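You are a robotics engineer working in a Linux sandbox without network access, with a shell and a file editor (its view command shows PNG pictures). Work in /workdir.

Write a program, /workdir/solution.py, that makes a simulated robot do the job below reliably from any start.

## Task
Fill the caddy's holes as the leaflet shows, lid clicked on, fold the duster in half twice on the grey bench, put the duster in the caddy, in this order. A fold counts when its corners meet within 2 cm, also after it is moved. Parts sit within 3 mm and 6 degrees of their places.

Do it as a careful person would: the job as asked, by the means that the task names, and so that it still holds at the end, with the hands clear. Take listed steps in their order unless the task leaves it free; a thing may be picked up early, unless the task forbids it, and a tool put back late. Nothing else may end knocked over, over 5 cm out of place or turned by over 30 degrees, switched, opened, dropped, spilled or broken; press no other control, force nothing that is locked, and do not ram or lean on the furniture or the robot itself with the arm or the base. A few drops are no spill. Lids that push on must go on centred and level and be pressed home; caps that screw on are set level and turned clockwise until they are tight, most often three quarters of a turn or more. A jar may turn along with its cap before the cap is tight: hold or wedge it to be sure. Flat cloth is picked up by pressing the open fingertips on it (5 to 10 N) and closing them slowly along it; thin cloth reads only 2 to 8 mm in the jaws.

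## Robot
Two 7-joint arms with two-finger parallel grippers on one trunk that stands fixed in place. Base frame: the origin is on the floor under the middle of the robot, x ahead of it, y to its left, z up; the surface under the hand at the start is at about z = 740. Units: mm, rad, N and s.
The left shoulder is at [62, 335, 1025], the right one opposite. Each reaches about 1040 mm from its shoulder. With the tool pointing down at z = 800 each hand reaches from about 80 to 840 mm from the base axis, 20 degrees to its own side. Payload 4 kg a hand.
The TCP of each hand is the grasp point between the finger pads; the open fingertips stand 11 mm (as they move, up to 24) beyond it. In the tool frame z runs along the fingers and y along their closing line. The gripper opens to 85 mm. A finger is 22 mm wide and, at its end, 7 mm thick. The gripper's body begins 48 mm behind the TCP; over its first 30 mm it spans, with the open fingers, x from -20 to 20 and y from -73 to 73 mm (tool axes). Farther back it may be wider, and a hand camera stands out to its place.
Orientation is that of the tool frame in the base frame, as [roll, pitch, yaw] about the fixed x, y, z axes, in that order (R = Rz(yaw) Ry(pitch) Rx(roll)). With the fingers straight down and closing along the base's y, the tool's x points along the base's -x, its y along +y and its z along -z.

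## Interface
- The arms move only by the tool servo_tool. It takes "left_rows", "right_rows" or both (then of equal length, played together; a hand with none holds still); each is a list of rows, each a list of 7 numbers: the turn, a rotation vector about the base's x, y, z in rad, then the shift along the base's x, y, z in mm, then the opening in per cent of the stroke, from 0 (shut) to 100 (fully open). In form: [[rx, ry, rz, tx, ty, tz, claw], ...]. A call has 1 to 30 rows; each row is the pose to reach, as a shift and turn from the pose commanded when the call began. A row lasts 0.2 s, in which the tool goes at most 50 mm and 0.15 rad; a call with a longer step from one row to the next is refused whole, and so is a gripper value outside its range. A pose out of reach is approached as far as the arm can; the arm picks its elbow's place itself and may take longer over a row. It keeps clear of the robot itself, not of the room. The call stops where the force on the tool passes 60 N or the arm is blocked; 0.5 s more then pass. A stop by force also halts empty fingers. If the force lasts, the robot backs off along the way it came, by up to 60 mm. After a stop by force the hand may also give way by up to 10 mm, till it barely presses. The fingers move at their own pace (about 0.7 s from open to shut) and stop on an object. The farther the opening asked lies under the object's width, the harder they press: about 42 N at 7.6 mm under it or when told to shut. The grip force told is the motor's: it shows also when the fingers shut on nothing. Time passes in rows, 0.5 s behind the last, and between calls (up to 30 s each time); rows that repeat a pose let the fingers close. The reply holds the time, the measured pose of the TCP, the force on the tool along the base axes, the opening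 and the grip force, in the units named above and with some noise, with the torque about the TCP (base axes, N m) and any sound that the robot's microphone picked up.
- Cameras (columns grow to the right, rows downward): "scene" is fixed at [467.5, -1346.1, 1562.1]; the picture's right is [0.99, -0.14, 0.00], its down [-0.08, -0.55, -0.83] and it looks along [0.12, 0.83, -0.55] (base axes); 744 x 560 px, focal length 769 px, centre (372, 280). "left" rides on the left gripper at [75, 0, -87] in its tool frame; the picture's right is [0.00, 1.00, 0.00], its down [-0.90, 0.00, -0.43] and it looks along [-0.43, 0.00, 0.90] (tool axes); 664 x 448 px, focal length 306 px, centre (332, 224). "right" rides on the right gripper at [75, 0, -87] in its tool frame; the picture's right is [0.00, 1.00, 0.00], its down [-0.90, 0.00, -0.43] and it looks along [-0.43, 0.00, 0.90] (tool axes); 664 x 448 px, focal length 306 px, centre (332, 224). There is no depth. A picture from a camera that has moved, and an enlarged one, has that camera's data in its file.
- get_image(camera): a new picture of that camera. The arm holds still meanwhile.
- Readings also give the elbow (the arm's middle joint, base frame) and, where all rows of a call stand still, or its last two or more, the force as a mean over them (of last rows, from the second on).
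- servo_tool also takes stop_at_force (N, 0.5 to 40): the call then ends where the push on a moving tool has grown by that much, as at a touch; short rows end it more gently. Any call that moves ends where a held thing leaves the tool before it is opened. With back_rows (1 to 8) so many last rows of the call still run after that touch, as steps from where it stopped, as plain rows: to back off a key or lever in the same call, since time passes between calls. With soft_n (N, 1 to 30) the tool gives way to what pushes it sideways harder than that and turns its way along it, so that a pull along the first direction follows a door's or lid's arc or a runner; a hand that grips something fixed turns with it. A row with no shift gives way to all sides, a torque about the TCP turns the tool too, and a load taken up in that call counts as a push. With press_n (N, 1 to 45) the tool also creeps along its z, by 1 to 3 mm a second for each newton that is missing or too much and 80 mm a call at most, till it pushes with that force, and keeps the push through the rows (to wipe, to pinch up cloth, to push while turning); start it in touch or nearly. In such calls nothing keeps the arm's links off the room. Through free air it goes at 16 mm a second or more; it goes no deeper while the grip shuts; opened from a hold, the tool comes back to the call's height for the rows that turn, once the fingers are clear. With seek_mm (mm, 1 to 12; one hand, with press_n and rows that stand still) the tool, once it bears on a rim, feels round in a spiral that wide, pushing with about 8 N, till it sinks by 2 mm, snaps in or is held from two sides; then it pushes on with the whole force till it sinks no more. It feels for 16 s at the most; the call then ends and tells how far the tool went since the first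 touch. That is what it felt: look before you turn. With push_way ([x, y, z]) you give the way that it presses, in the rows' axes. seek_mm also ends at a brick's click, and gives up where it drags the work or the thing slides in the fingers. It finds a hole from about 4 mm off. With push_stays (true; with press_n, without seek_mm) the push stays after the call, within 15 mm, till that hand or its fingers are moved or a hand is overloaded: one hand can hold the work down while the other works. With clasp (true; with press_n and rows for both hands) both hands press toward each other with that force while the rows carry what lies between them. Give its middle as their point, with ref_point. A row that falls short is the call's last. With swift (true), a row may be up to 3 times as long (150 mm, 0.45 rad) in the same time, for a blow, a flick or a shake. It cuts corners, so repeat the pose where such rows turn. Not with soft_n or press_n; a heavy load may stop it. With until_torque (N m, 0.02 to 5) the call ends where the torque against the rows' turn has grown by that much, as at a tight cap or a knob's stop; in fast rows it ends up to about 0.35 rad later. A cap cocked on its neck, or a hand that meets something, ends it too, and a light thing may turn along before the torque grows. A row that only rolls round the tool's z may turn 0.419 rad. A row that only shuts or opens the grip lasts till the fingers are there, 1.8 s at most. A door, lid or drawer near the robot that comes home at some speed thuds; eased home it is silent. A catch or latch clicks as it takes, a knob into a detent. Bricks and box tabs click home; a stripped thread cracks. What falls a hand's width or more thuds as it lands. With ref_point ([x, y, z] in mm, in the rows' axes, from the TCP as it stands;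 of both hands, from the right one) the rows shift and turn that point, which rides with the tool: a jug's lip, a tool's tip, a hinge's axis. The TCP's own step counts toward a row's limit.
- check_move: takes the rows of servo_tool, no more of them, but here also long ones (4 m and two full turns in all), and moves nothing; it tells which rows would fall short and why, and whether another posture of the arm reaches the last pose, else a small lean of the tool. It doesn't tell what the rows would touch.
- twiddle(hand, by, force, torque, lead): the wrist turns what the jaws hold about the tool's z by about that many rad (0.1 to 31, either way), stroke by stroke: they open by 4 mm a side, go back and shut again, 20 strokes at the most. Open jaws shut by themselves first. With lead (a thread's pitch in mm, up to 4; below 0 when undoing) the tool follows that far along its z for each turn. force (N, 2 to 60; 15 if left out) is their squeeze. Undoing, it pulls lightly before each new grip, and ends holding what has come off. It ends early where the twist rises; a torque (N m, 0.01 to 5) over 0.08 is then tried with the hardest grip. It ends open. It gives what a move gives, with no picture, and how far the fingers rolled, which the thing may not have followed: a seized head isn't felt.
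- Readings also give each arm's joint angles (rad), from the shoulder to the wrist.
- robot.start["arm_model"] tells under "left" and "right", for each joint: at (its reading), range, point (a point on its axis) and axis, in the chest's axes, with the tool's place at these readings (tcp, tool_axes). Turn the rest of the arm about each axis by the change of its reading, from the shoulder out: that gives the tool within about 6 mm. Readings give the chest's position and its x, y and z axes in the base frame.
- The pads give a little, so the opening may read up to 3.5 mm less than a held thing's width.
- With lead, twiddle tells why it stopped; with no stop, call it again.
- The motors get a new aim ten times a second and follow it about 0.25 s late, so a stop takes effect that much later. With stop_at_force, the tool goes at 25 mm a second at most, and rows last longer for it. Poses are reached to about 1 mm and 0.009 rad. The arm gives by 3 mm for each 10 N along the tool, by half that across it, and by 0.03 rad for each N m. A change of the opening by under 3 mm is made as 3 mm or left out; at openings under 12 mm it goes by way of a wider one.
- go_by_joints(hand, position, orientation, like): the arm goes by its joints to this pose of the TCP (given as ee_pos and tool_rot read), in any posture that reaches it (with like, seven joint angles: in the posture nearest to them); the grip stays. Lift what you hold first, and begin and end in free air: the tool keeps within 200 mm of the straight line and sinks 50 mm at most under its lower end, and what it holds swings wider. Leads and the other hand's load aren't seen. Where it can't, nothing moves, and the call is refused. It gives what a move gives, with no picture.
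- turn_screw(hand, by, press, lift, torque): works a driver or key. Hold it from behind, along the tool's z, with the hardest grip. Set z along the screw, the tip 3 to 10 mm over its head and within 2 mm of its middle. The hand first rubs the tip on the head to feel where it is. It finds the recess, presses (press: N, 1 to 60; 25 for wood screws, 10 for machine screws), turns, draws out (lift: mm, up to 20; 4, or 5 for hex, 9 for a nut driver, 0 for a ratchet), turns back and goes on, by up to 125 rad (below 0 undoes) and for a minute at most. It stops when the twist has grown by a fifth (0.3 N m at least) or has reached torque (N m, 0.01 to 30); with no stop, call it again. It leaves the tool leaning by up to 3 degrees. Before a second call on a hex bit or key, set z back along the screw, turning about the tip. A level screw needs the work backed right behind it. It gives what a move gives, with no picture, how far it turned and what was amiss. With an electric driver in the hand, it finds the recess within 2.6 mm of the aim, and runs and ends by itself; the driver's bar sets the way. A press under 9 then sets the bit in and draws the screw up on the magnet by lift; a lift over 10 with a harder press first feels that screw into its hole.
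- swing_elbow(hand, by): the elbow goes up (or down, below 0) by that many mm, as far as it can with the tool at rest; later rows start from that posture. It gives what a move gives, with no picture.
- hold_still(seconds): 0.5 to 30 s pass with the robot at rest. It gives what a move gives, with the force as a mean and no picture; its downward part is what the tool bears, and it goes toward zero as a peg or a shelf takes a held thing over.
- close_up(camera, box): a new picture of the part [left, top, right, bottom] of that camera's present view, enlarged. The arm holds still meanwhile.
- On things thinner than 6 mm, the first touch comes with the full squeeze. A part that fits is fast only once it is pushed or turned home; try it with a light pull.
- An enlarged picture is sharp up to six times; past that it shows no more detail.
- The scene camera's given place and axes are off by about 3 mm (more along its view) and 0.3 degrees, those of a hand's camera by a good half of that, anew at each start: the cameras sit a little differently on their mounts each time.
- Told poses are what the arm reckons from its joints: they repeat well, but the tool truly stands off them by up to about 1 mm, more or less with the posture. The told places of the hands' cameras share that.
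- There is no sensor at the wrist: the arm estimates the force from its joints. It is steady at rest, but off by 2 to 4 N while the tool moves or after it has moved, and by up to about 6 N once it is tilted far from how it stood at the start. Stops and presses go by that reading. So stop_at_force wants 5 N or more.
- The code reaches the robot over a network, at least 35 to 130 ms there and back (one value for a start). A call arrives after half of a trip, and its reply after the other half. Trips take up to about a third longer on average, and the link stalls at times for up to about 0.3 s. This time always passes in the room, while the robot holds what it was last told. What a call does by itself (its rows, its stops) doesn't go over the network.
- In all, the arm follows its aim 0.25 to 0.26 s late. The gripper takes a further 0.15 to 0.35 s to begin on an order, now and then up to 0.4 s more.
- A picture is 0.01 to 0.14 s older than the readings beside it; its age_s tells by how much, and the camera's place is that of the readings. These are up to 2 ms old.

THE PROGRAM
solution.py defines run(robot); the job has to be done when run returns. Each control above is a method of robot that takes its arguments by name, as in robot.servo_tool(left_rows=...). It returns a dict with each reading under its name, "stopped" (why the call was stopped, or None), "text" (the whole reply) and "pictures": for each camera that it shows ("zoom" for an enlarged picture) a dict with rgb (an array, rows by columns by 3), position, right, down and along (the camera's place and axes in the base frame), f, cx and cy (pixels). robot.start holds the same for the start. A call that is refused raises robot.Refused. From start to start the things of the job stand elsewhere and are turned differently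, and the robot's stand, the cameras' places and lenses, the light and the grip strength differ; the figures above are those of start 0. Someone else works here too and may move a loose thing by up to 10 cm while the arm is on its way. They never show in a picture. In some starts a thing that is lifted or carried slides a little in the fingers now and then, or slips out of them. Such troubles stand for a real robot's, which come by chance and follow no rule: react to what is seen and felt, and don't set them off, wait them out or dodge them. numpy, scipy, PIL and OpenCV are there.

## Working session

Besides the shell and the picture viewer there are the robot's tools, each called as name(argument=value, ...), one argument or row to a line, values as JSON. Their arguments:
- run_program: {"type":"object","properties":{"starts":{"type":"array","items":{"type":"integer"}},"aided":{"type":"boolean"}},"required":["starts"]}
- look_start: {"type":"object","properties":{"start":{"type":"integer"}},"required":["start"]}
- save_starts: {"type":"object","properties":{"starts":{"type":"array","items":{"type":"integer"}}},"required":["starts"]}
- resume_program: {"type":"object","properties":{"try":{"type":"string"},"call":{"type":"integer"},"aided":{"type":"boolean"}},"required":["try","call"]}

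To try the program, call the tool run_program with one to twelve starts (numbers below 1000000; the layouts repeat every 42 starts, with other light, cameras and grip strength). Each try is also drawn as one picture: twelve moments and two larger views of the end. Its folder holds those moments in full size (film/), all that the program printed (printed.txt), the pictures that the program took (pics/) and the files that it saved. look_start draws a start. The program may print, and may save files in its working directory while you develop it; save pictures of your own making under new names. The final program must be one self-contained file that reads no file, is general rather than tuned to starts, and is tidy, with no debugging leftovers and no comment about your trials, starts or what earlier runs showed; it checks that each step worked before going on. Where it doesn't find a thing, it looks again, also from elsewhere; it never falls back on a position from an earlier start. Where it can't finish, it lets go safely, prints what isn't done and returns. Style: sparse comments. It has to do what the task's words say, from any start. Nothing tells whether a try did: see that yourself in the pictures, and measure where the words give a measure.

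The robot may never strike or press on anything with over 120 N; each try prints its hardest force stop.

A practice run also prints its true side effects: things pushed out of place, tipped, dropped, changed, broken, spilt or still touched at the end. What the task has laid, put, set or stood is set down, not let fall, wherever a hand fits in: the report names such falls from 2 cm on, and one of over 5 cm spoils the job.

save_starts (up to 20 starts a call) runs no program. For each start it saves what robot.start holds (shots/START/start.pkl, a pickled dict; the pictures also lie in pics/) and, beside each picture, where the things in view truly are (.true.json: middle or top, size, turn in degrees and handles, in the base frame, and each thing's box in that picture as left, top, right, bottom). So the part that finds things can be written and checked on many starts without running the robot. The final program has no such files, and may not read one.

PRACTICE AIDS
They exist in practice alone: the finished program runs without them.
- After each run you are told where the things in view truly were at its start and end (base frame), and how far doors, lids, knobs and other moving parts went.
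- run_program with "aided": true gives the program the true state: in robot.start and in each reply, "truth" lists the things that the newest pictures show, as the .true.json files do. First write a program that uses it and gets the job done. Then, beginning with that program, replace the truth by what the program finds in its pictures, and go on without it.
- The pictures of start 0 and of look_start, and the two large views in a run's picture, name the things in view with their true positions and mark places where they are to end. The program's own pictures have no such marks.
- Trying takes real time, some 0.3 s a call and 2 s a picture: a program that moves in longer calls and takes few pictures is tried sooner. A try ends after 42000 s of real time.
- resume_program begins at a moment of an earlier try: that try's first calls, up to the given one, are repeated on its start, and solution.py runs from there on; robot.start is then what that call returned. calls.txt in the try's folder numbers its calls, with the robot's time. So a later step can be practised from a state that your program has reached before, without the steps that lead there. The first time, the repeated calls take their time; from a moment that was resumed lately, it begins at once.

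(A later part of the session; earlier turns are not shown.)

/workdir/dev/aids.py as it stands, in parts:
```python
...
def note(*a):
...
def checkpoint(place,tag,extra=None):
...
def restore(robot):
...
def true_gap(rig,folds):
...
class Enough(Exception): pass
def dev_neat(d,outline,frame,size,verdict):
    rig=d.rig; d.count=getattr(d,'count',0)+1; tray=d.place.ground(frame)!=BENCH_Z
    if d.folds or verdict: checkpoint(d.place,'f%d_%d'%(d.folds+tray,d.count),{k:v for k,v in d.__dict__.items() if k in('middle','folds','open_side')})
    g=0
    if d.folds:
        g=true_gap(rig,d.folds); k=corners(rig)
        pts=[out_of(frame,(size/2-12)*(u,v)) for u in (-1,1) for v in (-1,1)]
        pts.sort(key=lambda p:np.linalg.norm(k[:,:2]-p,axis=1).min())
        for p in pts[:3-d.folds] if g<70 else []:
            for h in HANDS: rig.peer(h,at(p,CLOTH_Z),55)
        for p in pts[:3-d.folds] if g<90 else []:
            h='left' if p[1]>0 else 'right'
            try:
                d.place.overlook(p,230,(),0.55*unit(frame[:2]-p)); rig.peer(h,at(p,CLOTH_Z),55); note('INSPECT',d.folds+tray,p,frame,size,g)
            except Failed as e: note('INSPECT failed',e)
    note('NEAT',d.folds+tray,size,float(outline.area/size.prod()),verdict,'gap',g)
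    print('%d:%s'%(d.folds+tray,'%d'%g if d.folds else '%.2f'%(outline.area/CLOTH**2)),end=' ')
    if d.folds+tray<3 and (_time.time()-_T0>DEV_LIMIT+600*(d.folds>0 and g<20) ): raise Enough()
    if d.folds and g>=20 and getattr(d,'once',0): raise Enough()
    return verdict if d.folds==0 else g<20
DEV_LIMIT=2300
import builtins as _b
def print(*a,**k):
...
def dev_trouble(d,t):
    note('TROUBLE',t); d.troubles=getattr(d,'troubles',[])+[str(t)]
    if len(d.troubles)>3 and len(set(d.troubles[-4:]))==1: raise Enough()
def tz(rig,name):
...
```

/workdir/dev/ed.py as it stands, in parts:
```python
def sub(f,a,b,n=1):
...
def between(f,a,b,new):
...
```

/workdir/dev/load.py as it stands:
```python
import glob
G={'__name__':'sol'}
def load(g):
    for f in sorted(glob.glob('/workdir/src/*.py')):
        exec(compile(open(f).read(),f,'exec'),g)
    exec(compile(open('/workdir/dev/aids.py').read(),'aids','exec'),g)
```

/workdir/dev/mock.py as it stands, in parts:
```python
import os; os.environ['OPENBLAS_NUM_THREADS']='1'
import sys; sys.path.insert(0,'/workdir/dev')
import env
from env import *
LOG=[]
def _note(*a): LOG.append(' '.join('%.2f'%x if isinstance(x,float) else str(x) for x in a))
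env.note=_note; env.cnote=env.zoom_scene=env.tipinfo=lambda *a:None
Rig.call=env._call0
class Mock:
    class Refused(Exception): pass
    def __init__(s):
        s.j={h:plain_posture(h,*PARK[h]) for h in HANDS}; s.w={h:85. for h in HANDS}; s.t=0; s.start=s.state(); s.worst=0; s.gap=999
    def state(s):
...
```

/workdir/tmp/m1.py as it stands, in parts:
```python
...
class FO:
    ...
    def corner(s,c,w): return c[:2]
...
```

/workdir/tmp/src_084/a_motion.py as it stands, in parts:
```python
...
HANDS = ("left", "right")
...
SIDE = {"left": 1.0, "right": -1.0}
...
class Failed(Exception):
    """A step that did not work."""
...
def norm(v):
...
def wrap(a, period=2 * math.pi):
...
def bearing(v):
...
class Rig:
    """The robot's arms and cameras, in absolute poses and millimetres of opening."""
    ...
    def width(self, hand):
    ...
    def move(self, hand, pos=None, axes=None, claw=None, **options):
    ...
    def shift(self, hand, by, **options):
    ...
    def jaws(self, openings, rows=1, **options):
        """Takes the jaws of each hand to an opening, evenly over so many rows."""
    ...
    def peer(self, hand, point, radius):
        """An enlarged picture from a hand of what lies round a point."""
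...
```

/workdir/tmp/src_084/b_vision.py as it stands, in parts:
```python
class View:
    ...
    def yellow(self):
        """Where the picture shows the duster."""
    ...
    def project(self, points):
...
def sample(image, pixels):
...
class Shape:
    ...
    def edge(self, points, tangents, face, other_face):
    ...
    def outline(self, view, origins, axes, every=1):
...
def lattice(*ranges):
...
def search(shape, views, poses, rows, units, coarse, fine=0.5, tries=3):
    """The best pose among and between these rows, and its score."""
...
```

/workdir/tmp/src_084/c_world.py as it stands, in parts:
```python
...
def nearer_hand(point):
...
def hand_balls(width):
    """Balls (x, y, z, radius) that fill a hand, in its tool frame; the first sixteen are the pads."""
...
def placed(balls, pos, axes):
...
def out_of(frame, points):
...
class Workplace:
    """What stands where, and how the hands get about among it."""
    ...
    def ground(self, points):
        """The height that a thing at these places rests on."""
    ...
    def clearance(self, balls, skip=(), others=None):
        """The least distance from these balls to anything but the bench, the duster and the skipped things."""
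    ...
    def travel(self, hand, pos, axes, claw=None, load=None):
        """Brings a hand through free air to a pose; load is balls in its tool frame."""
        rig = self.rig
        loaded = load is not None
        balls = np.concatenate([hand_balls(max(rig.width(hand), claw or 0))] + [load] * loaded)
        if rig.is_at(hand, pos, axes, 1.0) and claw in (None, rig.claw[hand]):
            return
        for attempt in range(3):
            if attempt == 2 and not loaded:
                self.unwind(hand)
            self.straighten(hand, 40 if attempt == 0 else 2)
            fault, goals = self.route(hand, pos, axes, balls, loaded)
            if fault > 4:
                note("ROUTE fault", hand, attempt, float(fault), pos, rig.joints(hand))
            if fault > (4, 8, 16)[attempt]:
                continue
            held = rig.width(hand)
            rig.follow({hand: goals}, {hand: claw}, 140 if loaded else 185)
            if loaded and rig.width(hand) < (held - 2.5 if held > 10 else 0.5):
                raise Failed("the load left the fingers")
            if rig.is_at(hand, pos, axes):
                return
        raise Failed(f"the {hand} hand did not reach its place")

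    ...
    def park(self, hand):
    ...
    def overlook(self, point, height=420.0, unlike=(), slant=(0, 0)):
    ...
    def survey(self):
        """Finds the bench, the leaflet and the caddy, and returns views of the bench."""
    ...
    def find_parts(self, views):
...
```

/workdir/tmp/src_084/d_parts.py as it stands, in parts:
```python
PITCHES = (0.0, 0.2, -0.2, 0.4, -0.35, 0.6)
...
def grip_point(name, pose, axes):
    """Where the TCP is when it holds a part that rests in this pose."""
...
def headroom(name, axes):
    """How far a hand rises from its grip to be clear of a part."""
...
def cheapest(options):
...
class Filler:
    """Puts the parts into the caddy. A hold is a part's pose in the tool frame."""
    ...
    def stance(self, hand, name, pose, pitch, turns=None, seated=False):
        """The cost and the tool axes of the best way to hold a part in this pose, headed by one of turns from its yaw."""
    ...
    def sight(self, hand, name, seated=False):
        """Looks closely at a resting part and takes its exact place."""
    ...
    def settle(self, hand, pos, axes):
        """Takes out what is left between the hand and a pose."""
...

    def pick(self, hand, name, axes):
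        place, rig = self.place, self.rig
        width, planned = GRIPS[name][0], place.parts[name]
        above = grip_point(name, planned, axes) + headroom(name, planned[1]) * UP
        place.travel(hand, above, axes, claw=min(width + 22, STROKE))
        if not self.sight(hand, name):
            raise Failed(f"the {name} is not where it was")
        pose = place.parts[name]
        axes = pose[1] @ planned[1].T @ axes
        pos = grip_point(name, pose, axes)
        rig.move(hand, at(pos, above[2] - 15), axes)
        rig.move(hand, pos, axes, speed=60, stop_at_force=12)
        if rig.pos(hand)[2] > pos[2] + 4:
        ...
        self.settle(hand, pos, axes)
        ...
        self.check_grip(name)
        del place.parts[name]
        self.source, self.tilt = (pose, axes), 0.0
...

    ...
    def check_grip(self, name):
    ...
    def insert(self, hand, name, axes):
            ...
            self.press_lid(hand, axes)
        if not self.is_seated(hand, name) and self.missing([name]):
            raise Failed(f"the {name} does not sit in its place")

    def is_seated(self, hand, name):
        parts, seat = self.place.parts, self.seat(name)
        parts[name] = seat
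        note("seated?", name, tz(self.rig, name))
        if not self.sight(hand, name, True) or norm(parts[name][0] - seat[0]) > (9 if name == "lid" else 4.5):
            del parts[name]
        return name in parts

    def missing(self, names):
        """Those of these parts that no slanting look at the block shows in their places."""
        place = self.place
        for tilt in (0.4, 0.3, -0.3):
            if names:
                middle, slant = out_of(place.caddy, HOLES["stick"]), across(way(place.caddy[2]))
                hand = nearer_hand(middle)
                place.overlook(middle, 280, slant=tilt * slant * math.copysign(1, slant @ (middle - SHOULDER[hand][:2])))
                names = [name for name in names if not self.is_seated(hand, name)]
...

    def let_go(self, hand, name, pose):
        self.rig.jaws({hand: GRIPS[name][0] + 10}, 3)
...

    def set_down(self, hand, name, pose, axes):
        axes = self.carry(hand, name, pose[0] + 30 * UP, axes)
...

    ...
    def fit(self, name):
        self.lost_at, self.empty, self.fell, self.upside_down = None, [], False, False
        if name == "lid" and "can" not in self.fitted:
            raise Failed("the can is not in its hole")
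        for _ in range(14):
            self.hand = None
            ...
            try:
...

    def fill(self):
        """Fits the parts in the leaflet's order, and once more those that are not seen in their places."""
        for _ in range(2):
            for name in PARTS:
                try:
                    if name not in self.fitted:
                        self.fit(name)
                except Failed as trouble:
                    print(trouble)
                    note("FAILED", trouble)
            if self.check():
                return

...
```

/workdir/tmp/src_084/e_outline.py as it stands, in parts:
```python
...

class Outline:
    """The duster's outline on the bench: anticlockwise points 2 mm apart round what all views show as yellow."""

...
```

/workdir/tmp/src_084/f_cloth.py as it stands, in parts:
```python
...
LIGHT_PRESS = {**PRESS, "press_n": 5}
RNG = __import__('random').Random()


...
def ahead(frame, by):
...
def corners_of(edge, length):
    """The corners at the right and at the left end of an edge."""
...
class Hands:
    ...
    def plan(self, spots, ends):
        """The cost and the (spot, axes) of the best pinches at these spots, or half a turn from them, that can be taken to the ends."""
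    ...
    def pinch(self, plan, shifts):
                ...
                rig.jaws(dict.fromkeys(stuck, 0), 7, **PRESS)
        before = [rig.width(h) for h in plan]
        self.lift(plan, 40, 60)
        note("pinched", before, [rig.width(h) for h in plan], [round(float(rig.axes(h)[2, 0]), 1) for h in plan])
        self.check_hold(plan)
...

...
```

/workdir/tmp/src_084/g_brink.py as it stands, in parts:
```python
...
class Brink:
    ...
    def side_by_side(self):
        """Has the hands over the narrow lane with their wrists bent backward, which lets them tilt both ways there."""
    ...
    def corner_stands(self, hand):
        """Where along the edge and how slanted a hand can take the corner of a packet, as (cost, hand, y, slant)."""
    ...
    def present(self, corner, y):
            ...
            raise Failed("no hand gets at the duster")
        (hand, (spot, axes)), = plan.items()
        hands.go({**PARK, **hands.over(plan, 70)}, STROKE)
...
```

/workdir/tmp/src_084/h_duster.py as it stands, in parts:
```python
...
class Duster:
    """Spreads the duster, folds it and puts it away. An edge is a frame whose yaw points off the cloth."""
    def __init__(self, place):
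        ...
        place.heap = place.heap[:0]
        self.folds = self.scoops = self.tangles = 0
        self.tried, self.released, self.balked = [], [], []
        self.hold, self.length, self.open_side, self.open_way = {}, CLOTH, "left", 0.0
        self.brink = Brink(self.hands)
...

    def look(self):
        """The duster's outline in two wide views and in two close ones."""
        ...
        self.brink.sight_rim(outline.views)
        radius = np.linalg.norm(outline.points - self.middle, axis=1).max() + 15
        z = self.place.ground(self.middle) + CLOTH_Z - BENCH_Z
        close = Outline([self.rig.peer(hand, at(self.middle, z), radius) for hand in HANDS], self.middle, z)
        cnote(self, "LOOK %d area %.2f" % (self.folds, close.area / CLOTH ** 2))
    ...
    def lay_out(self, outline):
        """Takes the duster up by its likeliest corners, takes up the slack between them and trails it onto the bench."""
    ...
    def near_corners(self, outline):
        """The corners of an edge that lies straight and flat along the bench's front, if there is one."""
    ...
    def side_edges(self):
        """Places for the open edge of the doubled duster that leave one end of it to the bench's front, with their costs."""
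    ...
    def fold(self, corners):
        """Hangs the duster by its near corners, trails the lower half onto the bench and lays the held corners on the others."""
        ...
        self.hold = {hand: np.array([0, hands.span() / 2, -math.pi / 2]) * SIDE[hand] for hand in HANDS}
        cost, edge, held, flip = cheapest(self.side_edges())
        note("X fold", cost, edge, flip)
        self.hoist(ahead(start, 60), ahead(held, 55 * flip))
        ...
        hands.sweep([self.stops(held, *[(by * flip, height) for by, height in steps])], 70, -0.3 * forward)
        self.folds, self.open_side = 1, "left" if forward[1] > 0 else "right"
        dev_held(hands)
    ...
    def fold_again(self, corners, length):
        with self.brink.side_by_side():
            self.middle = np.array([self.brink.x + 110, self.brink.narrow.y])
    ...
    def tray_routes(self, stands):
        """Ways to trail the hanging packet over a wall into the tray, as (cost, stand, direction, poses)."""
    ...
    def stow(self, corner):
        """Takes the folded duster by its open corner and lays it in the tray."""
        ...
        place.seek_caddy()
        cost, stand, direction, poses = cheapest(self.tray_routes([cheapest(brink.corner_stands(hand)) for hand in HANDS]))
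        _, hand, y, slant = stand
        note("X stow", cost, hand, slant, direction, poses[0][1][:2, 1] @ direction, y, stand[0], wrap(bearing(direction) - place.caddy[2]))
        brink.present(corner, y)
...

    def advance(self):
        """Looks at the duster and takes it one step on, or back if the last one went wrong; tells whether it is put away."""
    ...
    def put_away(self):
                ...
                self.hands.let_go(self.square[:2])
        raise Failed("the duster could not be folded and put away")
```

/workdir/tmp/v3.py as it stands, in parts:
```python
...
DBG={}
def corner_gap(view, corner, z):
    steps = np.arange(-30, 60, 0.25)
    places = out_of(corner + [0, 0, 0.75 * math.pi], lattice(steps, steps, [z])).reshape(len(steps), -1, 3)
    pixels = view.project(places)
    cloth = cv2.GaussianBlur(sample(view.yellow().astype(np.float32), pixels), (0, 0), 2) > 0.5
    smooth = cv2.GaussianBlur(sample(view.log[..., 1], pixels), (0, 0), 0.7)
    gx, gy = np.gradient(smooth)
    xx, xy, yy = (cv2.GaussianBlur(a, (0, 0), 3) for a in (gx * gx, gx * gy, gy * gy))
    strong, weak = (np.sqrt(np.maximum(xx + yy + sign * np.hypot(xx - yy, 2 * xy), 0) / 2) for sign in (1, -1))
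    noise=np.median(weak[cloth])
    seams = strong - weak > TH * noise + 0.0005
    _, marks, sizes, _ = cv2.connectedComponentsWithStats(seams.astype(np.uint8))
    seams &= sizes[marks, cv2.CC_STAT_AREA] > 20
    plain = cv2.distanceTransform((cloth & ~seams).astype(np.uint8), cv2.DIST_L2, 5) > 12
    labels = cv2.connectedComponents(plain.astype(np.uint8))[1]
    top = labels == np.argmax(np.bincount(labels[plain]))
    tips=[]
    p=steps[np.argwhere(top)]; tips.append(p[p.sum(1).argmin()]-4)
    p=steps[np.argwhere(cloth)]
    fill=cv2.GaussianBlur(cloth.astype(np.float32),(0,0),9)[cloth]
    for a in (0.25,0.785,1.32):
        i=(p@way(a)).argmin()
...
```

```bash
cd /workdir && cat dev/ed.py && python3 - <<'EOF'
import sys; sys.path.insert(0,'dev')
from ed import *
sub('e','''class Outline:''','''def corner_gap(view, corner, z):
    """How far apart the corners of the layers lie that a close view shows round a corner (x, y, outward)."""
    steps = np.arange(-30, 60, 0.25)
    pixels = view.project(out_of(corner + [0, 0, 0.75 * math.pi], lattice(steps, steps, [z]))).reshape(len(steps), -1, 2)
    cloth = cv2.GaussianBlur(sample(view.yellow().astype(np.float32), pixels), (0, 0), 2) > 0.5
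    if cloth.mean() < 0.1:
        return math.inf
    gx, gy = np.gradient(cv2.GaussianBlur(sample(view.log[..., 1], pixels), (0, 0), 0.7))
    xx, xy, yy = (cv2.GaussianBlur(product, (0, 0), 3) for product in (gx * gx, gx * gy, gy * gy))
    strong, weak = (np.sqrt(np.maximum(xx + yy + sign * np.hypot(xx - yy, 2 * xy), 0) / 2) for sign in (1, -1))
    marks = ndimage.label(strong - weak > 1.5 * np.median(weak[cloth]) + 0.0005)[0]
    hems = (marks > 0) & (np.bincount(marks.ravel())[marks] > 20)
    fields = ndimage.label(ndimage.distance_transform_edt(cloth & ~hems) > 12)[0]
    top = steps[np.argwhere(fields == np.bincount(fields[fields > 0], minlength=1).argmax())]
    points, fullness = steps[np.argwhere(cloth)], cv2.GaussianBlur(cloth.astype(np.float32), (0, 0), 9)[cloth]
    foremost, *beside = [np.argmin(points @ way(angle)) for angle in (0.785, 0.25, 1.32)]
    tips = np.array([top[top.sum(1).argmin()] - 4, points[foremost]] + [points[i] for i in beside if fullness[i] < 0.41])
    return np.linalg.norm(tips[:, None] - tips, axis=2).max()


class Outline:''')
between('h','    def advance(self):','        raise Failed("the duster could not be folded and put away")','''    def corners_meet(self, corner):
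        """Looks closely, and twice if in doubt, whether the layers' corners lie together."""
        z, aim, gaps = self.level(), ahead(corner, -17), []
        for slant in (0.55, 0.25):
            with contextlib.suppress(Failed):
                self.place.overlook(aim, 230, slant=-slant * way(corner[2]))
            gaps.append(corner_gap(self.rig.peer(nearer_hand(aim), at(aim, z), 55), corner, z))
            dev_gap(self, corner, z, gaps[-1])
            if np.mean(gaps) < 19:
                return True
        return False

    def is_neat(self, outline, size, corners):
        """Whether the duster has the shape that its folds should give it, with its corners together."""
        if self.folds == 0 or np.abs(size - 1.025 * np.array([CLOTH / self.folds, HALF])).max() > 9.5:
            return False
        return outline.area > 0.915 * size.prod() and all(map(self.corners_meet, corners))

    def advance(self):
        """Looks at the duster and takes it one step on, or back if the last one went wrong; tells whether it is put away."""
        wide, close = self.look()
        frame, size = close.box(0.0)
        in_tray = self.place.ground(frame) != BENCH_Z
        corners = [at(out_of(frame, size / 2 * signs), frame[2] + bearing(signs)) for signs in lattice((-1, 1), (-1, 1))]
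        corners.sort(key=lambda corner: abs(wrap(corner[2] - self.open_way)))
        loose, closed = corners[:3 - self.folds], corners[3 - self.folds:]
        dev_neat(self, close, frame, size)
        if self.folds == 0 and not in_tray:
            near = self.near_corners(wide) if self.scoops < 3 else None
            self.scoops = self.scoops + 1 if near else 0
            if near:
                self.fold(near)
            else:
                self.lay_out(wide)
        elif self.setbacks > 4 or not self.is_neat(close, size, loose):
            note("NOT NEAT")
            self.folds, self.tried = 0, [] if in_tray else 2 * [corner[:2] for corner in closed]
            (self.fetch if in_tray else self.lay_out)(wide)
        elif self.folds == 1:
            near = corners_of(ahead(frame + [0, 0, math.pi], size[0] / 2), size[1])
            self.fold_again({hand: close.corner(corner, 60) for hand, corner in zip(HANDS, near)}, size[0])
        elif not in_tray:
            self.stow(at(close.corner(loose[0], 40), loose[0][2]))
        else:
            return True
        return False

    def put_away(self):
        for _ in range(40):
            try:
                if self.advance():
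                    return
                self.setbacks = 0
            except Failed as trouble:
                print(f"{trouble}; trying again")
                dev_trouble(self, trouble)
                self.setbacks += 1
                self.hands.let_go(self.square[:2])
''')
sub('h','self.folds = self.scoops = self.tangles = 0','self.folds = self.scoops = self.tangles = self.setbacks = 0')
sub('h','self.hold, self.length, self.open_side, self.open_way = {}, CLOTH, "left", 0.0','self.hold, self.length, self.open_way = {}, CLOTH, 0.0')
sub('h','self.folds, self.open_side = 1, "left" if forward[1] > 0 else "right"','self.folds, self.open_way = 1, edge[2]')
sub('h','''        with self.brink.side_by_side():''','''        open_side = nearer_hand(way(self.open_way))
        with self.brink.side_by_side():''')
s=open('src/h_duster.py').read().replace('self.open_side','open_side'); open('src/h_duster.py','w').write(s)
sub('h','''        radius = np.linalg.norm(outline.points - self.middle, axis=1).max() + 15
        z = self.place.ground(self.middle) + CLOTH_Z - BENCH_Z
''','''        radius, z = np.linalg.norm(outline.points - self.middle, axis=1).max() + 15, self.level()
''')
sub('h','''    def look(self):''','''    def level(self):
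        return float(self.place.ground(self.middle)) + CLOTH_Z - BENCH_Z

    def look(self):''')
sub('f',"RNG = __import__('random').Random()\n","")
sub('f',"        before = [rig.width(h) for h in plan]\n","        note(\"shut\", [rig.width(h) for h in plan])\n")
sub('f','note("pinched", before, ','note("pinched", ')
sub('c','''            if fault > 4:
                note("ROUTE fault"''','''            fault > 4 and note("ROUTE fault"''')
# rigid parts
between('d','    def pick(self, hand, name, axes):','        del place.parts[name]','''    def come_over(self, hand, name, pose, axes):
        above = grip_point(name, pose, axes) + headroom(name, pose[1]) * UP
        self.place.travel(hand, above, axes, claw=min(GRIPS[name][0] + 22, STROKE))

    def grasp(self, hand, name, pose, axes):
        rig, pos = self.rig, grip_point(name, pose, axes)
        rig.move(hand, at(pos, rig.pos(hand)[2] - 15), axes)
        rig.move(hand, pos, axes, speed=60, stop_at_force=12)
        if rig.pos(hand)[2] > pos[2] + 4:
            raise Failed(f"the fingers met something at the {name}")
        self.settle(hand, pos, axes)
        rig.jaws({hand: GRIPS[name][0] - 10}, 4)
        note("grip", name, rig.width(hand), rig.state[hand + "_finger_force"], rig.pos(hand) - pos)
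        self.check_grip(name)

    def pick(self, hand, name, axes):
        place, rig, planned = self.place, self.rig, self.place.parts[name]
        self.come_over(hand, name, planned, axes)
        if not self.sight(hand, name):
            raise Failed(f"the {name} is not where it was")
        pose = place.parts[name]
        axes = pose[1] @ planned[1].T @ axes
        self.grasp(hand, name, pose, axes)
''')
sub('d','''        if not self.is_seated(hand, name) and self.missing([name]):
            raise Failed(f"the {name} does not sit in its place")
''','''        if not self.is_seated(hand, name) and self.missing([name]):
            self.square_up(hand, name)

    def square_up(self, hand, name):
        """Squeezes a part that leans in its hole upright, across the block and then along it."""
        seat = self.seat(name)
        for swing in (0, math.pi / 2) if name != "lid" else ():
            cost, axes = cheapest([self.stance(hand, name, seat, pitch, (swing, swing + math.pi), True) for pitch in PITCHES])
            if cost < math.inf:
                self.place.parts[name] = seat
                self.come_over(hand, name, seat, axes)
                del self.place.parts[name]
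                self.open_wide(hand, name, grip_point(name, seat, axes))
                self.grasp(hand, name, seat, axes)
                self.let_go(hand, name, seat)
                if self.is_seated(hand, name):
                    return
        raise Failed(f"the {name} does not sit in its place")
''')
between('d','    def let_go(self, hand, name, pose):','    def set_down(','''    def open_wide(self, hand, name, pos):
        """Opens the jaws for a part as far as there is room with the hand at this place."""
        widths = GRIPS[name][0] + np.array([10, 18, 26])
        rooms = np.array([self.place.clearance(placed(hand_balls(width), pos, self.rig.axes(hand))) for width in widths])
        self.rig.jaws({hand: widths[rooms > min(rooms[0], 5) - 0.3].max()}, 3)

    def let_go(self, hand, name, pose):
        self.open_wide(hand, name, self.rig.pos(hand))
        self.place.parts[name] = pose
        self.rig.shift(hand, headroom(name, pose[1]) * UP, speed=60)

''')
s=open('src/d_parts.py').read(); i=s.index('    def fill(self):')
s=s[:i]+'''    def fill(self):
        """Fits the parts in the leaflet's order, and again those that are then not seen in their places."""
        for _ in range(3):
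            for name in PARTS:
                if name not in self.fitted:
                    self.fit(name)
            self.fitted -= set(self.missing(PARTS[1:]))
            if len(self.fitted) == len(PARTS):
                return
        raise Failed("the parts do not stay in their places")
'''
s=s.replace('''        if name == "lid" and "can" not in self.fitted:
            raise Failed("the can is not in its hole")
''','').replace('for _ in range(14):','for _ in range(20):')
open('src/d_parts.py','w').write(s)
open('src/i_run.py','w').write('''def stand_clear(place):
    """Sets down what the hands still hold and parks them."""
    rig = place.rig
    for hand in HANDS:
        with contextlib.suppress(Failed):
            if rig.width(hand) > rig.claw[hand] + 4:
                rig.move(hand, at(rig.pos(hand), BENCH_Z + 20), speed=25, stop_at_force=8)
                rig.jaws({hand: min(rig.width(hand) + 12, STROKE)}, 3)
                rig.shift(hand, 90 * UP)
            place.park(hand)


def run(robot):
    place = Workplace(Rig(robot))
    filler, duster_is_away = Filler(place), False
    try:
        place.find_parts(place.survey())
        filler.fill()
        stand_clear(place)
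        dev_filled(place)
        Duster(place).put_away()
        duster_is_away = True
        filler.fill()
    except Failed as trouble:
        print(f"Stopping: {trouble}.")
    finally:
        stand_clear(place)
    for name in PARTS:
        if name not in filler.fitted:
            print(f"Not done: the {name} is not in its place.")
    if not duster_is_away:
        print("Not done: the duster does not lie folded twice in the caddy.")
''')
s=open('dev/aids.py').read(); i=s.index('def dev_neat('); j=s.index('DEV_LIMIT=2300')
s=s[:i]+'''def dev_neat(d,outline,frame,size):
    rig=d.rig; d.count=getattr(d,'count',0)+1; tray=d.place.ground(frame)!=BENCH_Z
    checkpoint(d.place,'f%d_%d'%(d.folds+tray,d.count),{k:v for k,v in d.__dict__.items() if k in('middle','folds','open_way')})
    g=true_gap(rig,d.folds) if d.folds else 0
    note('NEAT',d.folds+tray,size,float(outline.area/size.prod()),True,'gap',g)
    print('%d:%s'%(d.folds+tray,'%d'%g if d.folds else '%.2f'%(outline.area/CLOTH**2)),end=' ')
    if d.folds+tray<3 and (_time.time()-_T0>DEV_LIMIT+600*(d.folds>0 and g<20) ): raise Enough()
def dev_gap(d,corner,z,est):
    note('SEEN',d.folds,corner,z,est,true_gap(d.rig,d.folds)); print('(%.0f)'%est,end=' ')
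def dev_filled(place):
    print('filled',end=' | '); checkpoint(place,'filled')
'''+s[j:].replace('DEV_LIMIT=2300','DEV_LIMIT=3000').replace("len(d.troubles)>3 and len(set(d.troubles[-4:]))==1","len(d.troubles)>7 and len(set(d.troubles[-8:]))==1")
open('dev/aids.py','w').write(s)
open('tmp/stub_full.py','w').write(open('tmp/head.py').read().split('def run')[0] if 0 else '''import os; os.environ['OPENBLAS_NUM_THREADS']='1'
import sys; sys.path.insert(0,'/workdir/dev')
import load; load.load(globals())
_run=run
def run(robot):
    try:
        if robot.start['clock']<1: return _run(robot)
        place=restore(robot)
        d=Duster(place); d.__dict__.update(place.extra or {})
        d.put_away()
    except Enough: pass
''')
EOF
cat > dev/build.py <<'EOF'
import glob,re,ast,sys
head='''"""Fills the caddy, then spreads the duster, folds it in half twice and lays it in the caddy's tray."""\n'''
parts=[]
for f in sorted(glob.glob('/workdir/src/*.py')):
    L=[l for l in open(f).read().rstrip('\n').split('\n') if not re.match(r'\s*(note|cnote|zoom_scene|dev_\w+)\(',l) and ' and note(' not in l]
    parts.append('\n'.join(L)+'\n')
s=head+'\n\n'.join(parts)
tree=ast.parse(s)
assert not re.search(r'note\(|truth|dev_|tipinfo|RNG|open\(|zoom_scene',s)
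names=re.findall(r'\w+',s)
import collections; C=collections.Counter(names)
for n in ast.walk(tree):
    if isinstance(n,(ast.FunctionDef,ast.ClassDef)) and C[n.name]<2 and n.name not in('run',): print('unused',n.name)
    if isinstance(n,ast.FunctionDef):
        st={x.id for x in ast.walk(n) if isinstance(x,ast.Name) and isinstance(x.ctx,ast.Store)}|{a.arg for a in n.args.args}
        ld={x.id for x in ast.walk(n) if isinstance(x,ast.Name) and isinstance(x.ctx,ast.Load)}
        if st-ld-{'_','self'}: print('unused local',n.name,st-ld-{'_','self'})
for n in tree.body:
    if isinstance(n,ast.Assign):
        for x in ast.walk(n.targets[0]):
            if isinstance(x,ast.Name) and C[x.id]<2: print('unused const',x.id)
import builtins
defined={x.id for x in ast.walk(tree) if isinstance(x,ast.Name) and isinstance(x.ctx,ast.Store)}|{x.arg for x in ast.walk(tree) if isinstance(x,ast.arg)}|{x.name for x in ast.walk(tree) if isinstance(x,(ast.FunctionDef,ast.ClassDef,ast.ExceptHandler))}|{(a.asname or a.name) for x in ast.walk(tree) if isinstance(x,(ast.Import,ast.ImportFrom)) for a in x.names}|set(dir(builtins))
print('undefined',{x.id for x in ast.walk(tree) if isinstance(x,ast.Name)}-defined)
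top=[n.name for n in tree.body if isinstance(n,(ast.FunctionDef,ast.ClassDef))]+[x.id for n in tree.body if isinstance(n,ast.Assign) for x in ast.walk(n.targets[0]) if isinstance(x,ast.Name)]
print('twice',[k for k,v in collections.Counter(top).items() if v>1])
open(sys.argv[1] if len(sys.argv)>1 else '/workdir/tmp/built.py','w').write(s); print(len(s.split('\n')),'lines, longest',max(map(len,s.split('\n'))))
EOF
python3 dev/build.py; tail -8 src/h_duster.py; grep -n "def pick" -A14 src/d_parts.py; cat dev/mock.py tmp/m1.py
```

```text
def sub(f,a,b,n=1):
    import glob
    if len(f)==1: f=glob.glob('/workdir/src/%s_*.py'%f)[0]
    s=open(f).read(); assert a in s,(f,a); open(f,'w').write(s.replace(a,b,n))
def between(f,a,b,new):
    import glob
    if len(f)==1: f=glob.glob('/workdir/src/%s_*.py'%f)[0]
    s=open(f).read(); i=s.index(a); j=s.index(b,i) if b else len(s); open(f,'w').write(s[:i]+new+s[j:])
unused local joint_strain {'shoulder'}
unused local present {'spot'}
unused local fold {'cost'}
unused local stow {'cost'}
undefined set()
twice []
2471 lines, longest 149
                    return
                self.setbacks = 0
            except Failed as trouble:
                print(f"{trouble}; trying again")
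                dev_trouble(self, trouble)
                self.setbacks += 1
                self.hands.let_go(self.square[:2])
        raise Failed("the duster could not be folded and put away")
161:    def pick(self, hand, name, axes):
162-        place, rig, planned = self.place, self.rig, self.place.parts[name]
163-        self.come_over(hand, name, planned, axes)
164-        if not self.sight(hand, name):
165-            raise Failed(f"the {name} is not where it was")
166-        pose = place.parts[name]
167-        axes = pose[1] @ planned[1].T @ axes
168-        self.grasp(hand, name, pose, axes)
169-        del place.parts[name]
170-        self.source, self.tilt = (pose, axes), 0.0
171-        self.hold = rig.axes(hand).T @ (pose[0] - rig.pos(hand)) * [1, 0, 1], axes.T @ pose[1]
172-        rig.shift(hand, 26 * UP, speed=80)
173-
174-    def holds(self, name):
175-        return abs(self.rig.width(self.hand) - GRIPS[name][0] + 1) < 3.5 and self.rig.claw[self.hand] < GRIPS[name][0] - 5
import os; os.environ['OPENBLAS_NUM_THREADS']='1'
import sys; sys.path.insert(0,'/workdir/dev')
import env
from env import *
LOG=[]
def _note(*a): LOG.append(' '.join('%.2f'%x if isinstance(x,float) else str(x) for x in a))
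env.note=_note; env.cnote=env.zoom_scene=env.tipinfo=lambda *a:None
Rig.call=env._call0
class Mock:
    class Refused(Exception): pass
    def __init__(s):
        s.j={h:plain_posture(h,*PARK[h]) for h in HANDS}; s.w={h:85. for h in HANDS}; s.t=0; s.start=s.state(); s.worst=0; s.gap=999
    def state(s):
        d={'stopped':None,'clock':s.t,'text':''}
        for h in HANDS:
            _,_,p,R=chain(h,s.j[h]); d.update({h+'_ee_pos':p,h+'_tool_rot':Rotation.from_matrix(R).as_euler('xyz'),h+'_width':s.w[h],h+'_ft_force':[0,0,0],h+'_joint angles':s.j[h]})
        u=unit(d['right_ee_pos']-d['left_ee_pos']); d['left_ft_force']=3*u; d['right_ft_force']=-3*u
        return d
    def servo_tool(s,**a):
        for h in HANDS:
            if h+'_rows' in a:
                _,_,p,R=chain(h,s.j[h]); rows=np.array(a[h+'_rows']); n=len(rows)
                assert np.linalg.norm(np.diff(np.r_[np.zeros((1,3)),rows[:,3:6]],axis=0),axis=1).max()<=50
                js=rehearse(h,s.j[h],[(p+r[3:6],turn(r[:3])@R) for r in rows]); s.j[h]=js[-1]; s.w[h]=max(2,rows[-1,6]*.85); w,k=max((joint_strain(np.r_[j[:5],max(abs(j[5]),.3),j[6]]),k) for k,j in enumerate(js)); s.worst=max(s.worst,w)
                mast=min(np.linalg.norm(forearm_balls(h,j)[:,:2],axis=1).min() for j in js); sing=min(abs(j[5]) for j in js)
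                if w>1.35 or mast<93 or sing<0.12:
                    import traceback; st=[f'{f.name}:{f.lineno}' for f in traceback.extract_stack() if 'g_brink' in f.filename or 'h_duster' in f.filename][-2:]
                    LOG.append(f'HARD {h[0]} {w:.1f} m{mast:.0f} s{sing:.2f} {k}/{n} {js[k]} '+' '.join(st))
        s.t+=.5+.2*n
        return s.state()
    def swing_elbow(s,hand,by): s.j[hand]=plain_posture(hand,*chain(hand,s.j[hand])[2:]); return s.state()
    def go_by_joints(s,hand,like,**k): s.j[hand]=np.array(like); return s.state()
def outline_of(poly):
    o=Outline.__new__(Outline); P=np.array(list(poly)+[poly[0]],float)[:,:2]
    if cv2.contourArea(P.astype(np.float32),True)<0: P=P[::-1]
    run=np.r_[0,np.cumsum(np.linalg.norm(np.diff(P,axis=0),axis=1))]
    o.points=np.stack([np.interp(np.arange(0,run[-1],2),run,a) for a in P.T],1)
    m=cv2.moments(o.points.astype(np.float32)); o.area=m['m00']; o.middle=np.array([m['m10'],m['m01']])/o.area; o.whole=True
    def tip(i):
        (_,b,_),(_,a,_)=o.arm(i,-4,-44),o.arm(i,4,44); ang=(bearing(b)-bearing(a))%(2*math.pi)
        return Tip(o.points[i],bearing(-a-b),ang,1+2*abs(ang-math.pi/2),i)
    o.tip=tip
    return o
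def rect(f,a,b): return out_of(f,[(a,b),(-a,b),(-a,-b),(a,-b)])
def setup(s):
    p=layout(s); p.rig=Rig(Mock()); p.heap=np.array(p.box)[:,:2]; d=Duster(p); p.heap=np.zeros((0,2)); LOG.clear(); p.seek_caddy=p.picture=lambda *a:None; p.find_caddy=lambda v:True; return p,d
import sys; sys.path.insert(0,'/workdir/dev')
from mock import *
import time
env.dev_held=lambda *a:None
BX=[0]
class FO:
    def __init__(s,p): s.points=np.array([[BX[0]-24,p[1]+k] for k in range(-60,60,4)])
    def corner(s,c,w): return c[:2]
def one(s):
    t0=time.time(); p,d=setup(s); stage='lay'; t1=time.time()-t0; b=d.brink; r=p.rig.robot; W=[]
    BX[0]=b.x; b.sight=lambda h,p,*a:FO(p)
    def nx(): W.append(r.worst); r.worst=0; d.hands.go({hand: d.lookout(hand, d.middle) for hand in HANDS}, STROKE)
    try:
        o=outline_of(rect(d.square,156,156)); d.middle=d.square[:2]; nx(); d.lay_out(o); stage='fold1'; nx()
        d.fold(d.near_corners(o)); stage='fold2'; nx()
        d.fold_again({h:d.middle+[-156,78*SIDE[h]] for h in HANDS},312); stage='stow'; nx()
        b.sight=lambda h,p,*a:FO(p); d.stow(np.array([b.x+165,b.narrow.y+78*SIDE[d.open_side],SIDE[d.open_side]*.785])); stage='ok'; nx()
    except Failed as e: stage+=' '+str(e)+' '+' | '.join([l for l in LOG if 'FAULT' in l or 'ROUTE' in l][-2:])
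    X=[l[7:] for l in LOG if l.startswith('X')][1:]
    L=lambda l:'%.1f y%d t%.2f s%s'%(l.cost,l.y,l.tilt,','.join('%.2f'%a[1,2] for a in l.upright.values()))
    return '%d E%d y%d %s %s w%s'%(s,b.x,b.narrow.y,X,stage,np.array(W[1:]))+''.join('@  '+l for l in LOG if l.startswith('HARD') and len(sys.argv)>1)
if __name__=='__main__':
    import multiprocessing as mp
    for r in mp.Pool(2).imap(one,[int(a) for a in sys.argv[1:]] or range(42)): print('\n'.join(' '.join(l.split())[:260] for l in r.split('@')))
```

```bash
cd /workdir && python3 - <<'EOF'
import sys; sys.path.insert(0,'dev')
from ed import *
between('d','    def square_up(','    def is_seated(','''    def square_up(self, name):
        """Squeezes a part that leans in its hole upright, across the block and then along it."""
        seat = self.seat(name)
        self.hand = hand = nearer_hand(seat[0])
        for swing in (0, math.pi / 2) if name != "lid" else ():
            cost, axes = cheapest([self.stance(hand, name, seat, pitch, (swing, swing + math.pi), True) for pitch in PITCHES])
            if cost < math.inf:
                self.place.parts[name] = seat
                self.come_over(hand, name, seat, axes)
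                self.open_wide(hand, name, grip_point(name, seat, axes))
                self.grasp(hand, name, seat, axes)
                self.let_go(hand, name, seat)
                if self.is_seated(hand, name):
                    return
        raise Failed(f"the {name} does not sit in its place")

''')
sub('d','self.square_up(hand, name)','self.square_up(name)')
sub('d','pos, self.rig.axes(hand))) for width','pos, self.rig.axes(hand)), [name]) for width')
sub('d','''            self.fitted -= set(self.missing(PARTS[1:]))
''','''            for name in self.missing(PARTS[1:]):
                try:
                    self.square_up(name)
                except Failed:
                    self.fitted.remove(name)
''')
sub('g','(hand, (spot, axes)), = plan.items()','(hand, (_, axes)), = plan.items()')
sub('h','''cost, edge, held, flip = cheapest(self.side_edges())
        note("X fold", cost, edge, flip)''','''edge, held, flip = cheapest(self.side_edges())[1:]
        note("X fold", edge, flip)''')
sub('h','''        cost, stand, direction, poses = cheapest(self.tray_routes([cheapest(brink.corner_stands(hand)) for hand in HANDS]))
        _, hand, y, slant = stand
        note("X stow", cost, hand''','''        stand, direction, poses = cheapest(self.tray_routes([cheapest(brink.corner_stands(hand)) for hand in HANDS]))[1:]
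        hand, y, slant = stand[1:]
        note("X stow", hand''')
sub('tmp/m1.py',"78*SIDE[d.open_side],SIDE[d.open_side]*.785","78*np.sign(d.open_way),d.open_way")
EOF
grep -n "def joint_strain" -A8 src/a_motion.py; cat tmp/head.py; cat tmp/head.py - > solution.py <<'EOF'
def run(robot):
    import pickle
    d=pickle.load(open('/workdir/runs/084_start33/cp_filled.pkl','rb'))
    r=Rig(robot); r.mount,r.cast,r.lens,r._n=d['mount'],d['cast'],d['lens'],166; r.claw['right']=30
    p=Workplace(r); p.__dict__.update(d['place']); _RIG[0]=r; p.parts.pop('brush',None)
    f=Filler(p); f.fitted=set(PARTS)
    try: f.fill()
    except Failed as e: print(e)
    stand_clear(p); print(open('notes.txt').read())
EOF
python3 tmp/m1.py 1 5
```

```text
150:def joint_strain(joints):
151-    """Zero for an easy posture, one or more near the end of a joint's range or with a joint stretched straight."""
152-    swing, shoulder, twist, elbow, spin, bend, roll = joints
153-    return max(0.0, 1 + max((0.51 - elbow) / 0.53, (elbow - 2.46) / 0.14, (0.2 - bend) / 0.25, (bend - 1.96) / 0.2,
154-                            (abs(roll) - 2.6) / 0.7, (max(abs(spin), abs(twist), abs(swing) + 0.6) - 2.5) / 0.8))
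155-
156-
157-def strain(hand, pos, axes):
158-    wrist, joints = wrist_of(hand, pos, axes), plain_posture(hand, pos, axes)
import os; os.environ['OPENBLAS_NUM_THREADS']='1'
import sys; sys.path.insert(0,'/workdir/dev')
import load; load.load(globals())
def run(robot):
    place=restore(robot); d=Duster(place); d.__dict__.update(place.extra); h,rig,b=d.hands,d.rig,d.brink
    rig._sv=View(__import__('pickle').load(open('/workdir/shots/%d/start.pkl'%(startno()%42),'rb'))['pictures']['scene'])
    def P(tag): print(tag,rig.width('left'),rig.width('right'),str(corners(rig).astype(int).tolist()).replace(' ',''))
    def Z(p,r=110): zoom_scene(rig,p,r)
    def rel(hand): k=(corners(rig)-h.tip(hand))@rig.axes(hand); return str(k[np.linalg.norm(k,axis=1)<70].round().astype(int).tolist()).replace(' ','')
    e=expno()
1 E215 y0 ['right 0.00 [0.3 1. ] -1.00 100.00 0.74 -2.36'] ok w[0. 1. 1.3 0.2]
5 E315 y0 ['right 0.00 [0.9 0.4] -1.00 0.00 0.00 -2.36'] ok w[0. 1.2 1.2 0.5]
```

resume_program(
  try="084_start33",
  call=166,
  aided=true,
)

```text
start 33: the program ran to its end; ended at 351 s after 28 calls; force stops 0; side effects: none; picture: runs/085_start33/film.png
truly, at the start (base frame, mm): wooden caddy middle [681.0, -348.0, 757.0], turned 53.0 degrees; blue polish can middle [727.0, 16.0, 761.0], turned -17.0 degrees; white lime stick middle [579.0, 333.0, 768.0], turned 76.0 degrees; red rouge bar middle [582.0, 438.0, 771.0], turned -30.0 degrees; dabbing brush middle [749.0, -136.0, 781.0], turned -166.0 degrees; can lid middle [528.0, 145.0, 745.0], turned -60.0 degrees; duster middle [735.0, 197.0, 760.0], its own corners [[776.0, 290.0, 741.0], [751.0, 196.0, 741.0], [661.0, 64.0, 741.0], [723.0, 159.0, 767.0]], 23% lying open; grey bench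 top [825.0, -30.0, 740.0], turned -90.0 degrees; caddy top [647.0, -323.0, 746.0], turned 53.0 degrees
truly, at the end (base frame, mm): wooden caddy middle [681.0, -348.0, 757.0], turned 52.0 degrees; blue polish can middle [727.0, -475.0, 767.0], turned -71.0 degrees; white lime stick middle [767.0, -422.0, 774.0], turned 154.0 degrees; red rouge bar middle [798.0, -382.0, 777.0], turned 53.0 degrees; dabbing brush middle [826.0, -345.0, 788.0], turned -174.0 degrees; can lid middle [727.0, -475.0, 786.0], turned -97.0 degrees; duster middle [735.0, 197.0, 760.0], its own corners [[776.0, 290.0, 741.0], [751.0, 196.0, 741.0], [661.0, 64.0, 741.0], [723.0, 159.0, 767.0]], 23% lying open; grey bench top [825.0, -30.0, 740.0], turned -90.0 degrees; caddy top [648.0, -322.0, 746.0], turned 52.0 degrees
[168 t316] seated? lid (786.0, 0)
[169 t316] sight lid [ 726.4 -475.2    0.9] 0.81 [-1.2  -0.07  0.  ]
[169 t316] seated? stick (774.0, 0)
[170 t316] sight stick [ 766.7 -422.9    0.9] 0.50 [-0.05 -0.09  0.  ]
[170 t316] seated? bar (777.0, 0)
[171 t316] sight bar [ 797.7 -382.4    0.9] 0.39 [-0.07 -0.11  0.03]
[171 t316] seated? brush (788.0, 7)
[172 t316] sight brush [ 820.2 -339.4    0.9] 0.18 [-6.16  5.56  0.  ]
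[174 t319] caddy [ 681.4 -347.8    0.9] 0.55
[176 t321] seated? brush (788.0, 7)
[177 t321] sight brush [ 820.  -339.4    0.9] 0.17 [-5.82  6.21  0.  ]
[179 t323] caddy [ 681.6 -348.4    0.9] 0.55
[181 t326] seated? brush (788.0, 7)
[182 t326] sight brush [ 820.8 -340.1    0.9] 0.15 [-5.18  6.13  0.  ]
[184 t328] caddy [ 682.1 -346.1    0.9] 0.55
[190 t342] grip brush 20.10 35.60 [0.11 0.43 0.22]
[192 t348] seated? brush (788.0, 0)
[193 t348] sight brush [ 825.8 -345.6    0.9] 0.21 [-0.72 -1.53  0.  ]
```

```bash
cd /workdir && python3 - <<'EOF'
import glob,re,collections,numpy as np
S=collections.defaultdict(list)
for f in glob.glob('runs/08[2-4]_start*/notes.txt'):
    L=open(f).read().split('\n')
    for a,b in zip(L,L[1:]):
        m=re.search(r'sight (\w+) \[.*?\] ([\d.]+) \[(.*?)\]',b)
        if m and 'start33' not in f: S[m[1],'seated?' in a and a.endswith(' 0)')].append((float(m[2]),np.hypot(*map(float,m[3].split()[:2]))))
for k,v in sorted(S.items()):
    v=np.array(v); print(k,len(v),np.sort(v[:,0])[:8],np.median(v[:,0]),np.sort(v[:,1])[-5:].round(1))
import sys; sys.path.insert(0,'dev')
from ed import *
between('d','    def square_up(','    def is_seated(','''    def square_up(self, name):
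        """Squeezes a part that leans in its hole upright, across the block and then along it."""
        seat = self.seat(name)
        self.hand = hand = nearer_hand(seat[0])
        stances = [cheapest([self.stance(hand, name, seat, pitch, (swing, swing + math.pi), True) for pitch in PITCHES])
                   for swing in (0, math.pi / 2)]
        if name == "lid" or cheapest(stances)[1] is None:
            raise Failed(f"the {name} does not sit in its place")
        for _, axes in stances:
            if axes is not None and name not in self.place.parts:
                self.place.parts[name] = seat
                self.come_over(hand, name, seat, axes)
                self.open_wide(hand, name, grip_point(name, seat, axes))
                self.grasp(hand, name, seat, axes)
                self.let_go(hand, name, seat)
                self.is_seated(hand, name)
        self.place.parts.setdefault(name, seat)

''')
sub('a','swing, shoulder, twist','swing, _, twist')
EOF
python3 dev/build.py solution.py
```

```text
('bar', False) 39 [0.55 0.59 0.6  0.61 0.61 0.61 0.62 0.64] 0.67 [2.2 2.3 2.3 3.5 3.8]
('bar', True) 62 [0.38 0.42 0.43 0.43 0.45 0.45 0.45 0.45] 0.535 [1.9 1.9 2.  2.1 2.4]
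('brush', False) 59 [0.07 0.07 0.07 0.07 0.07 0.08 0.08 0.08] 0.35 [23.2 31.1 31.3 34.8 39.2]
('brush', True) 61 [0.26 0.27 0.28 0.28 0.28 0.28 0.28 0.29] 0.36 [1.8 1.8 1.9 2.2 2.2]
('can', False) 45 [0.01 0.03 0.03 0.03 0.36 0.39 0.39 0.4 ] 0.46 [11.8 14.  17.8 28.9 56.1]
('can', True) 31 [0.33 0.33 0.34 0.34 0.36 0.36 0.38 0.38] 0.41 [1.6 1.7 1.8 2.3 2.5]
('lid', False) 40 [0.01 0.54 0.56 0.57 0.57 0.58 0.6  0.61] 0.69 [ 2.5  2.6  3.2  5.4 13.9]
('lid', True) 66 [0.66 0.67 0.68 0.68 0.69 0.7  0.7  0.7 ] 0.75 [4.9 4.9 5.5 5.7 7.6]
('stick', False) 32 [0.41 0.47 0.5  0.51 0.51 0.51 0.55 0.55] 0.57 [2.3 2.4 2.5 2.5 2.9]
('stick', True) 68 [0.18 0.19 0.19 0.19 0.21 0.27 0.36 0.45] 0.56 [1.6 1.7 2.3 2.4 2.5]
undefined set()
twice []
2477 lines, longest 149
```

```bash
cd /workdir && grep -E "sight stick \[[^]]*\] 0\.(1|2|3)" runs/08[2-4]_start*/notes.txt; grep -E "sight brush \[[^]]*\] 0\.(2)" runs/08[2-4]_start*/notes.txt | grep -v start33; grep -n "SHAPES = " -B2 -A16 src/b_vision.py
```

```text
runs/082_start11/notes.txt:[115 t190] sight stick [ 575.1 -235.7   -2.6] 0.27 [ 1.52 -0.57  0.  ]
runs/082_start43/notes.txt:[117 t205] sight stick [ 433.8 -191.1   -2.6] 0.36 [ 1.23 -1.09  0.  ]
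runs/083_start85/notes.txt:[119 t181] sight stick [ 433.7 -191.3   -2.6] 0.18 [1.29 0.06 0.  ]
runs/083_start90/notes.txt:[245 t413] sight stick [ 474.  -382.8   -2.4] 0.19 [-0.23 -0.19  0.  ]
runs/083_start90/notes.txt:[252 t420] sight stick [ 474.1 -382.7   -2.4] 0.19 [ 0.83 -0.5   0.  ]
runs/083_start91/notes.txt:[147 t232] sight stick [ 467.8 -304.1   -2.9] 0.19 [-1.02 -0.71  0.  ]
runs/084_start33/notes.txt:[657 t1283] sight stick [ 766.4 -422.7    0.9] 0.35 [-0.31  0.11  0.  ]
runs/084_start35/notes.txt:[200 t354] sight stick [ 655.4 -392.8   -3. ] 0.21 [0.89 0.55 0.  ]
runs/082_start25/notes.txt:[161 t260] sight brush [ 704.3 -322.6   -0.6] 0.22 [28.2 13.1  0.4]
runs/082_start25/notes.txt:[182 t296] sight brush [709.5 126.    1.3] 0.20 [ 2.78 -1.62 -0.02]
runs/082_start25/notes.txt:[362 t640] sight brush [ 704.4 -322.8   -0.6] 0.22 [27.9 14.1  0.4]
runs/082_start25/notes.txt:[414 t742] sight brush [711.7 123.6   1.4] 0.21 [ 0.81 -3.77  0.  ]
runs/082_start45/notes.txt:[118 t195] sight brush [ 391.  -453.9   -1.1] 0.28 [0.41 0.73 0.  ]
runs/082_start60/notes.txt:[116 t181] sight brush [ 616.1 -371.     1.9] 0.28 [0.11 0.65 0.  ]
runs/083_start84/notes.txt:[120 t192] sight brush [ 718.  -388.8    1.9] 0.28 [-0.04 -1.76  0.  ]
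runs/084_start26/notes.txt:[119 t197] sight brush [ 741.4 -614.5   -0. ] 0.28 [-0.32  0.81  0.  ]
runs/084_start34/notes.txt:[93 t136] sight brush [503.2 185.4   0. ] 0.29 [-0.18 -0.16  0.  ]
runs/084_start34/notes.txt:[109 t160] sight brush [ 408.6 -482.6   -2.5] 0.26 [-0.39 -0.53  0.  ]
runs/084_start35/notes.txt:[196 t350] sight brush [ 558.7 -411.4   -3. ] 0.29 [0.53 0.34 0.  ]
runs/084_start45/notes.txt:[116 t192] sight brush [ 391.1 -453.9   -1.1] 0.28 [1.3  0.25 0.  ]
runs/084_start60/notes.txt:[115 t184] sight brush [ 615.9 -371.2    1.9] 0.27 [-0.03  0.63  0.  ]
340-
341-
342:SHAPES = {
343-    "can": Shape([(26, 0), (26, 33), (25.2, 34), (25.2, 42)]).ring(25, 42, 40, 1).ring(-24.3, 38, 30).ring(26, 0.5, 16, -1)
344-    .spot("cream", [(-8, 0, 38), (10, 0, 38), (0, 14, 38), (0, -14, 38)])
345-    .spot("blue", [(26, 0, 15), (26, 0, 28), (22.5, 13, 22), (22.5, -13, 22), (26, 0, 5)], FRONT)
346-    .spot("steel", [(25, 0, 38)], FRONT),
347-    "lid": Shape([(27, 0), (26.5, 11)]).ring(26, 10.3, 40, 1).ring(27, 1, 40, -1)
348-    .spot("steel", [(0, 0, 11), (18, 0, 11), (-18, 0, 11), (0, 18, 11), (0, -18, 11)]),
349-    "stick": Shape([(13, 0), (13, 56)]).ring(12.6, 55.5, 28, 1).ring(12.8, 0.5, 16, -1)
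350-    .spot("white", [(6, 0, 56), (-6, 6, 56), (-6, -6, 56)]).spot("pale", [(13, 0, z) for z in (18, 32, 46)], FRONT),
351-    "bar": bar_shape(),
352-    "brush": Shape([(8, 0), (8, 18), (10, 32), (10, 46), (8, 51), (8, 58), (12.2, 80)]).ring(12.1, 80, 28, 1)
353-    .ring(7.3, 0.6, 14, -1).ring(8.3, 50, 12).ring(8.3, 57, 12).spot("bristle", [(5, 0, 80), (-4, 4, 80), (-4, -4, 80)])
354-    .spot("handle", [(9, 0, 26), (10, 0, 40)], FRONT).spot("brass", [(8, y, 54) for y in (-3, 0, 3)], FRONT)
355-    .spot("bristle", [(9.5, 0, 66), (11, 0, 74)], FRONT),
356-}
357-PARTS = tuple(SHAPES)
358-
```

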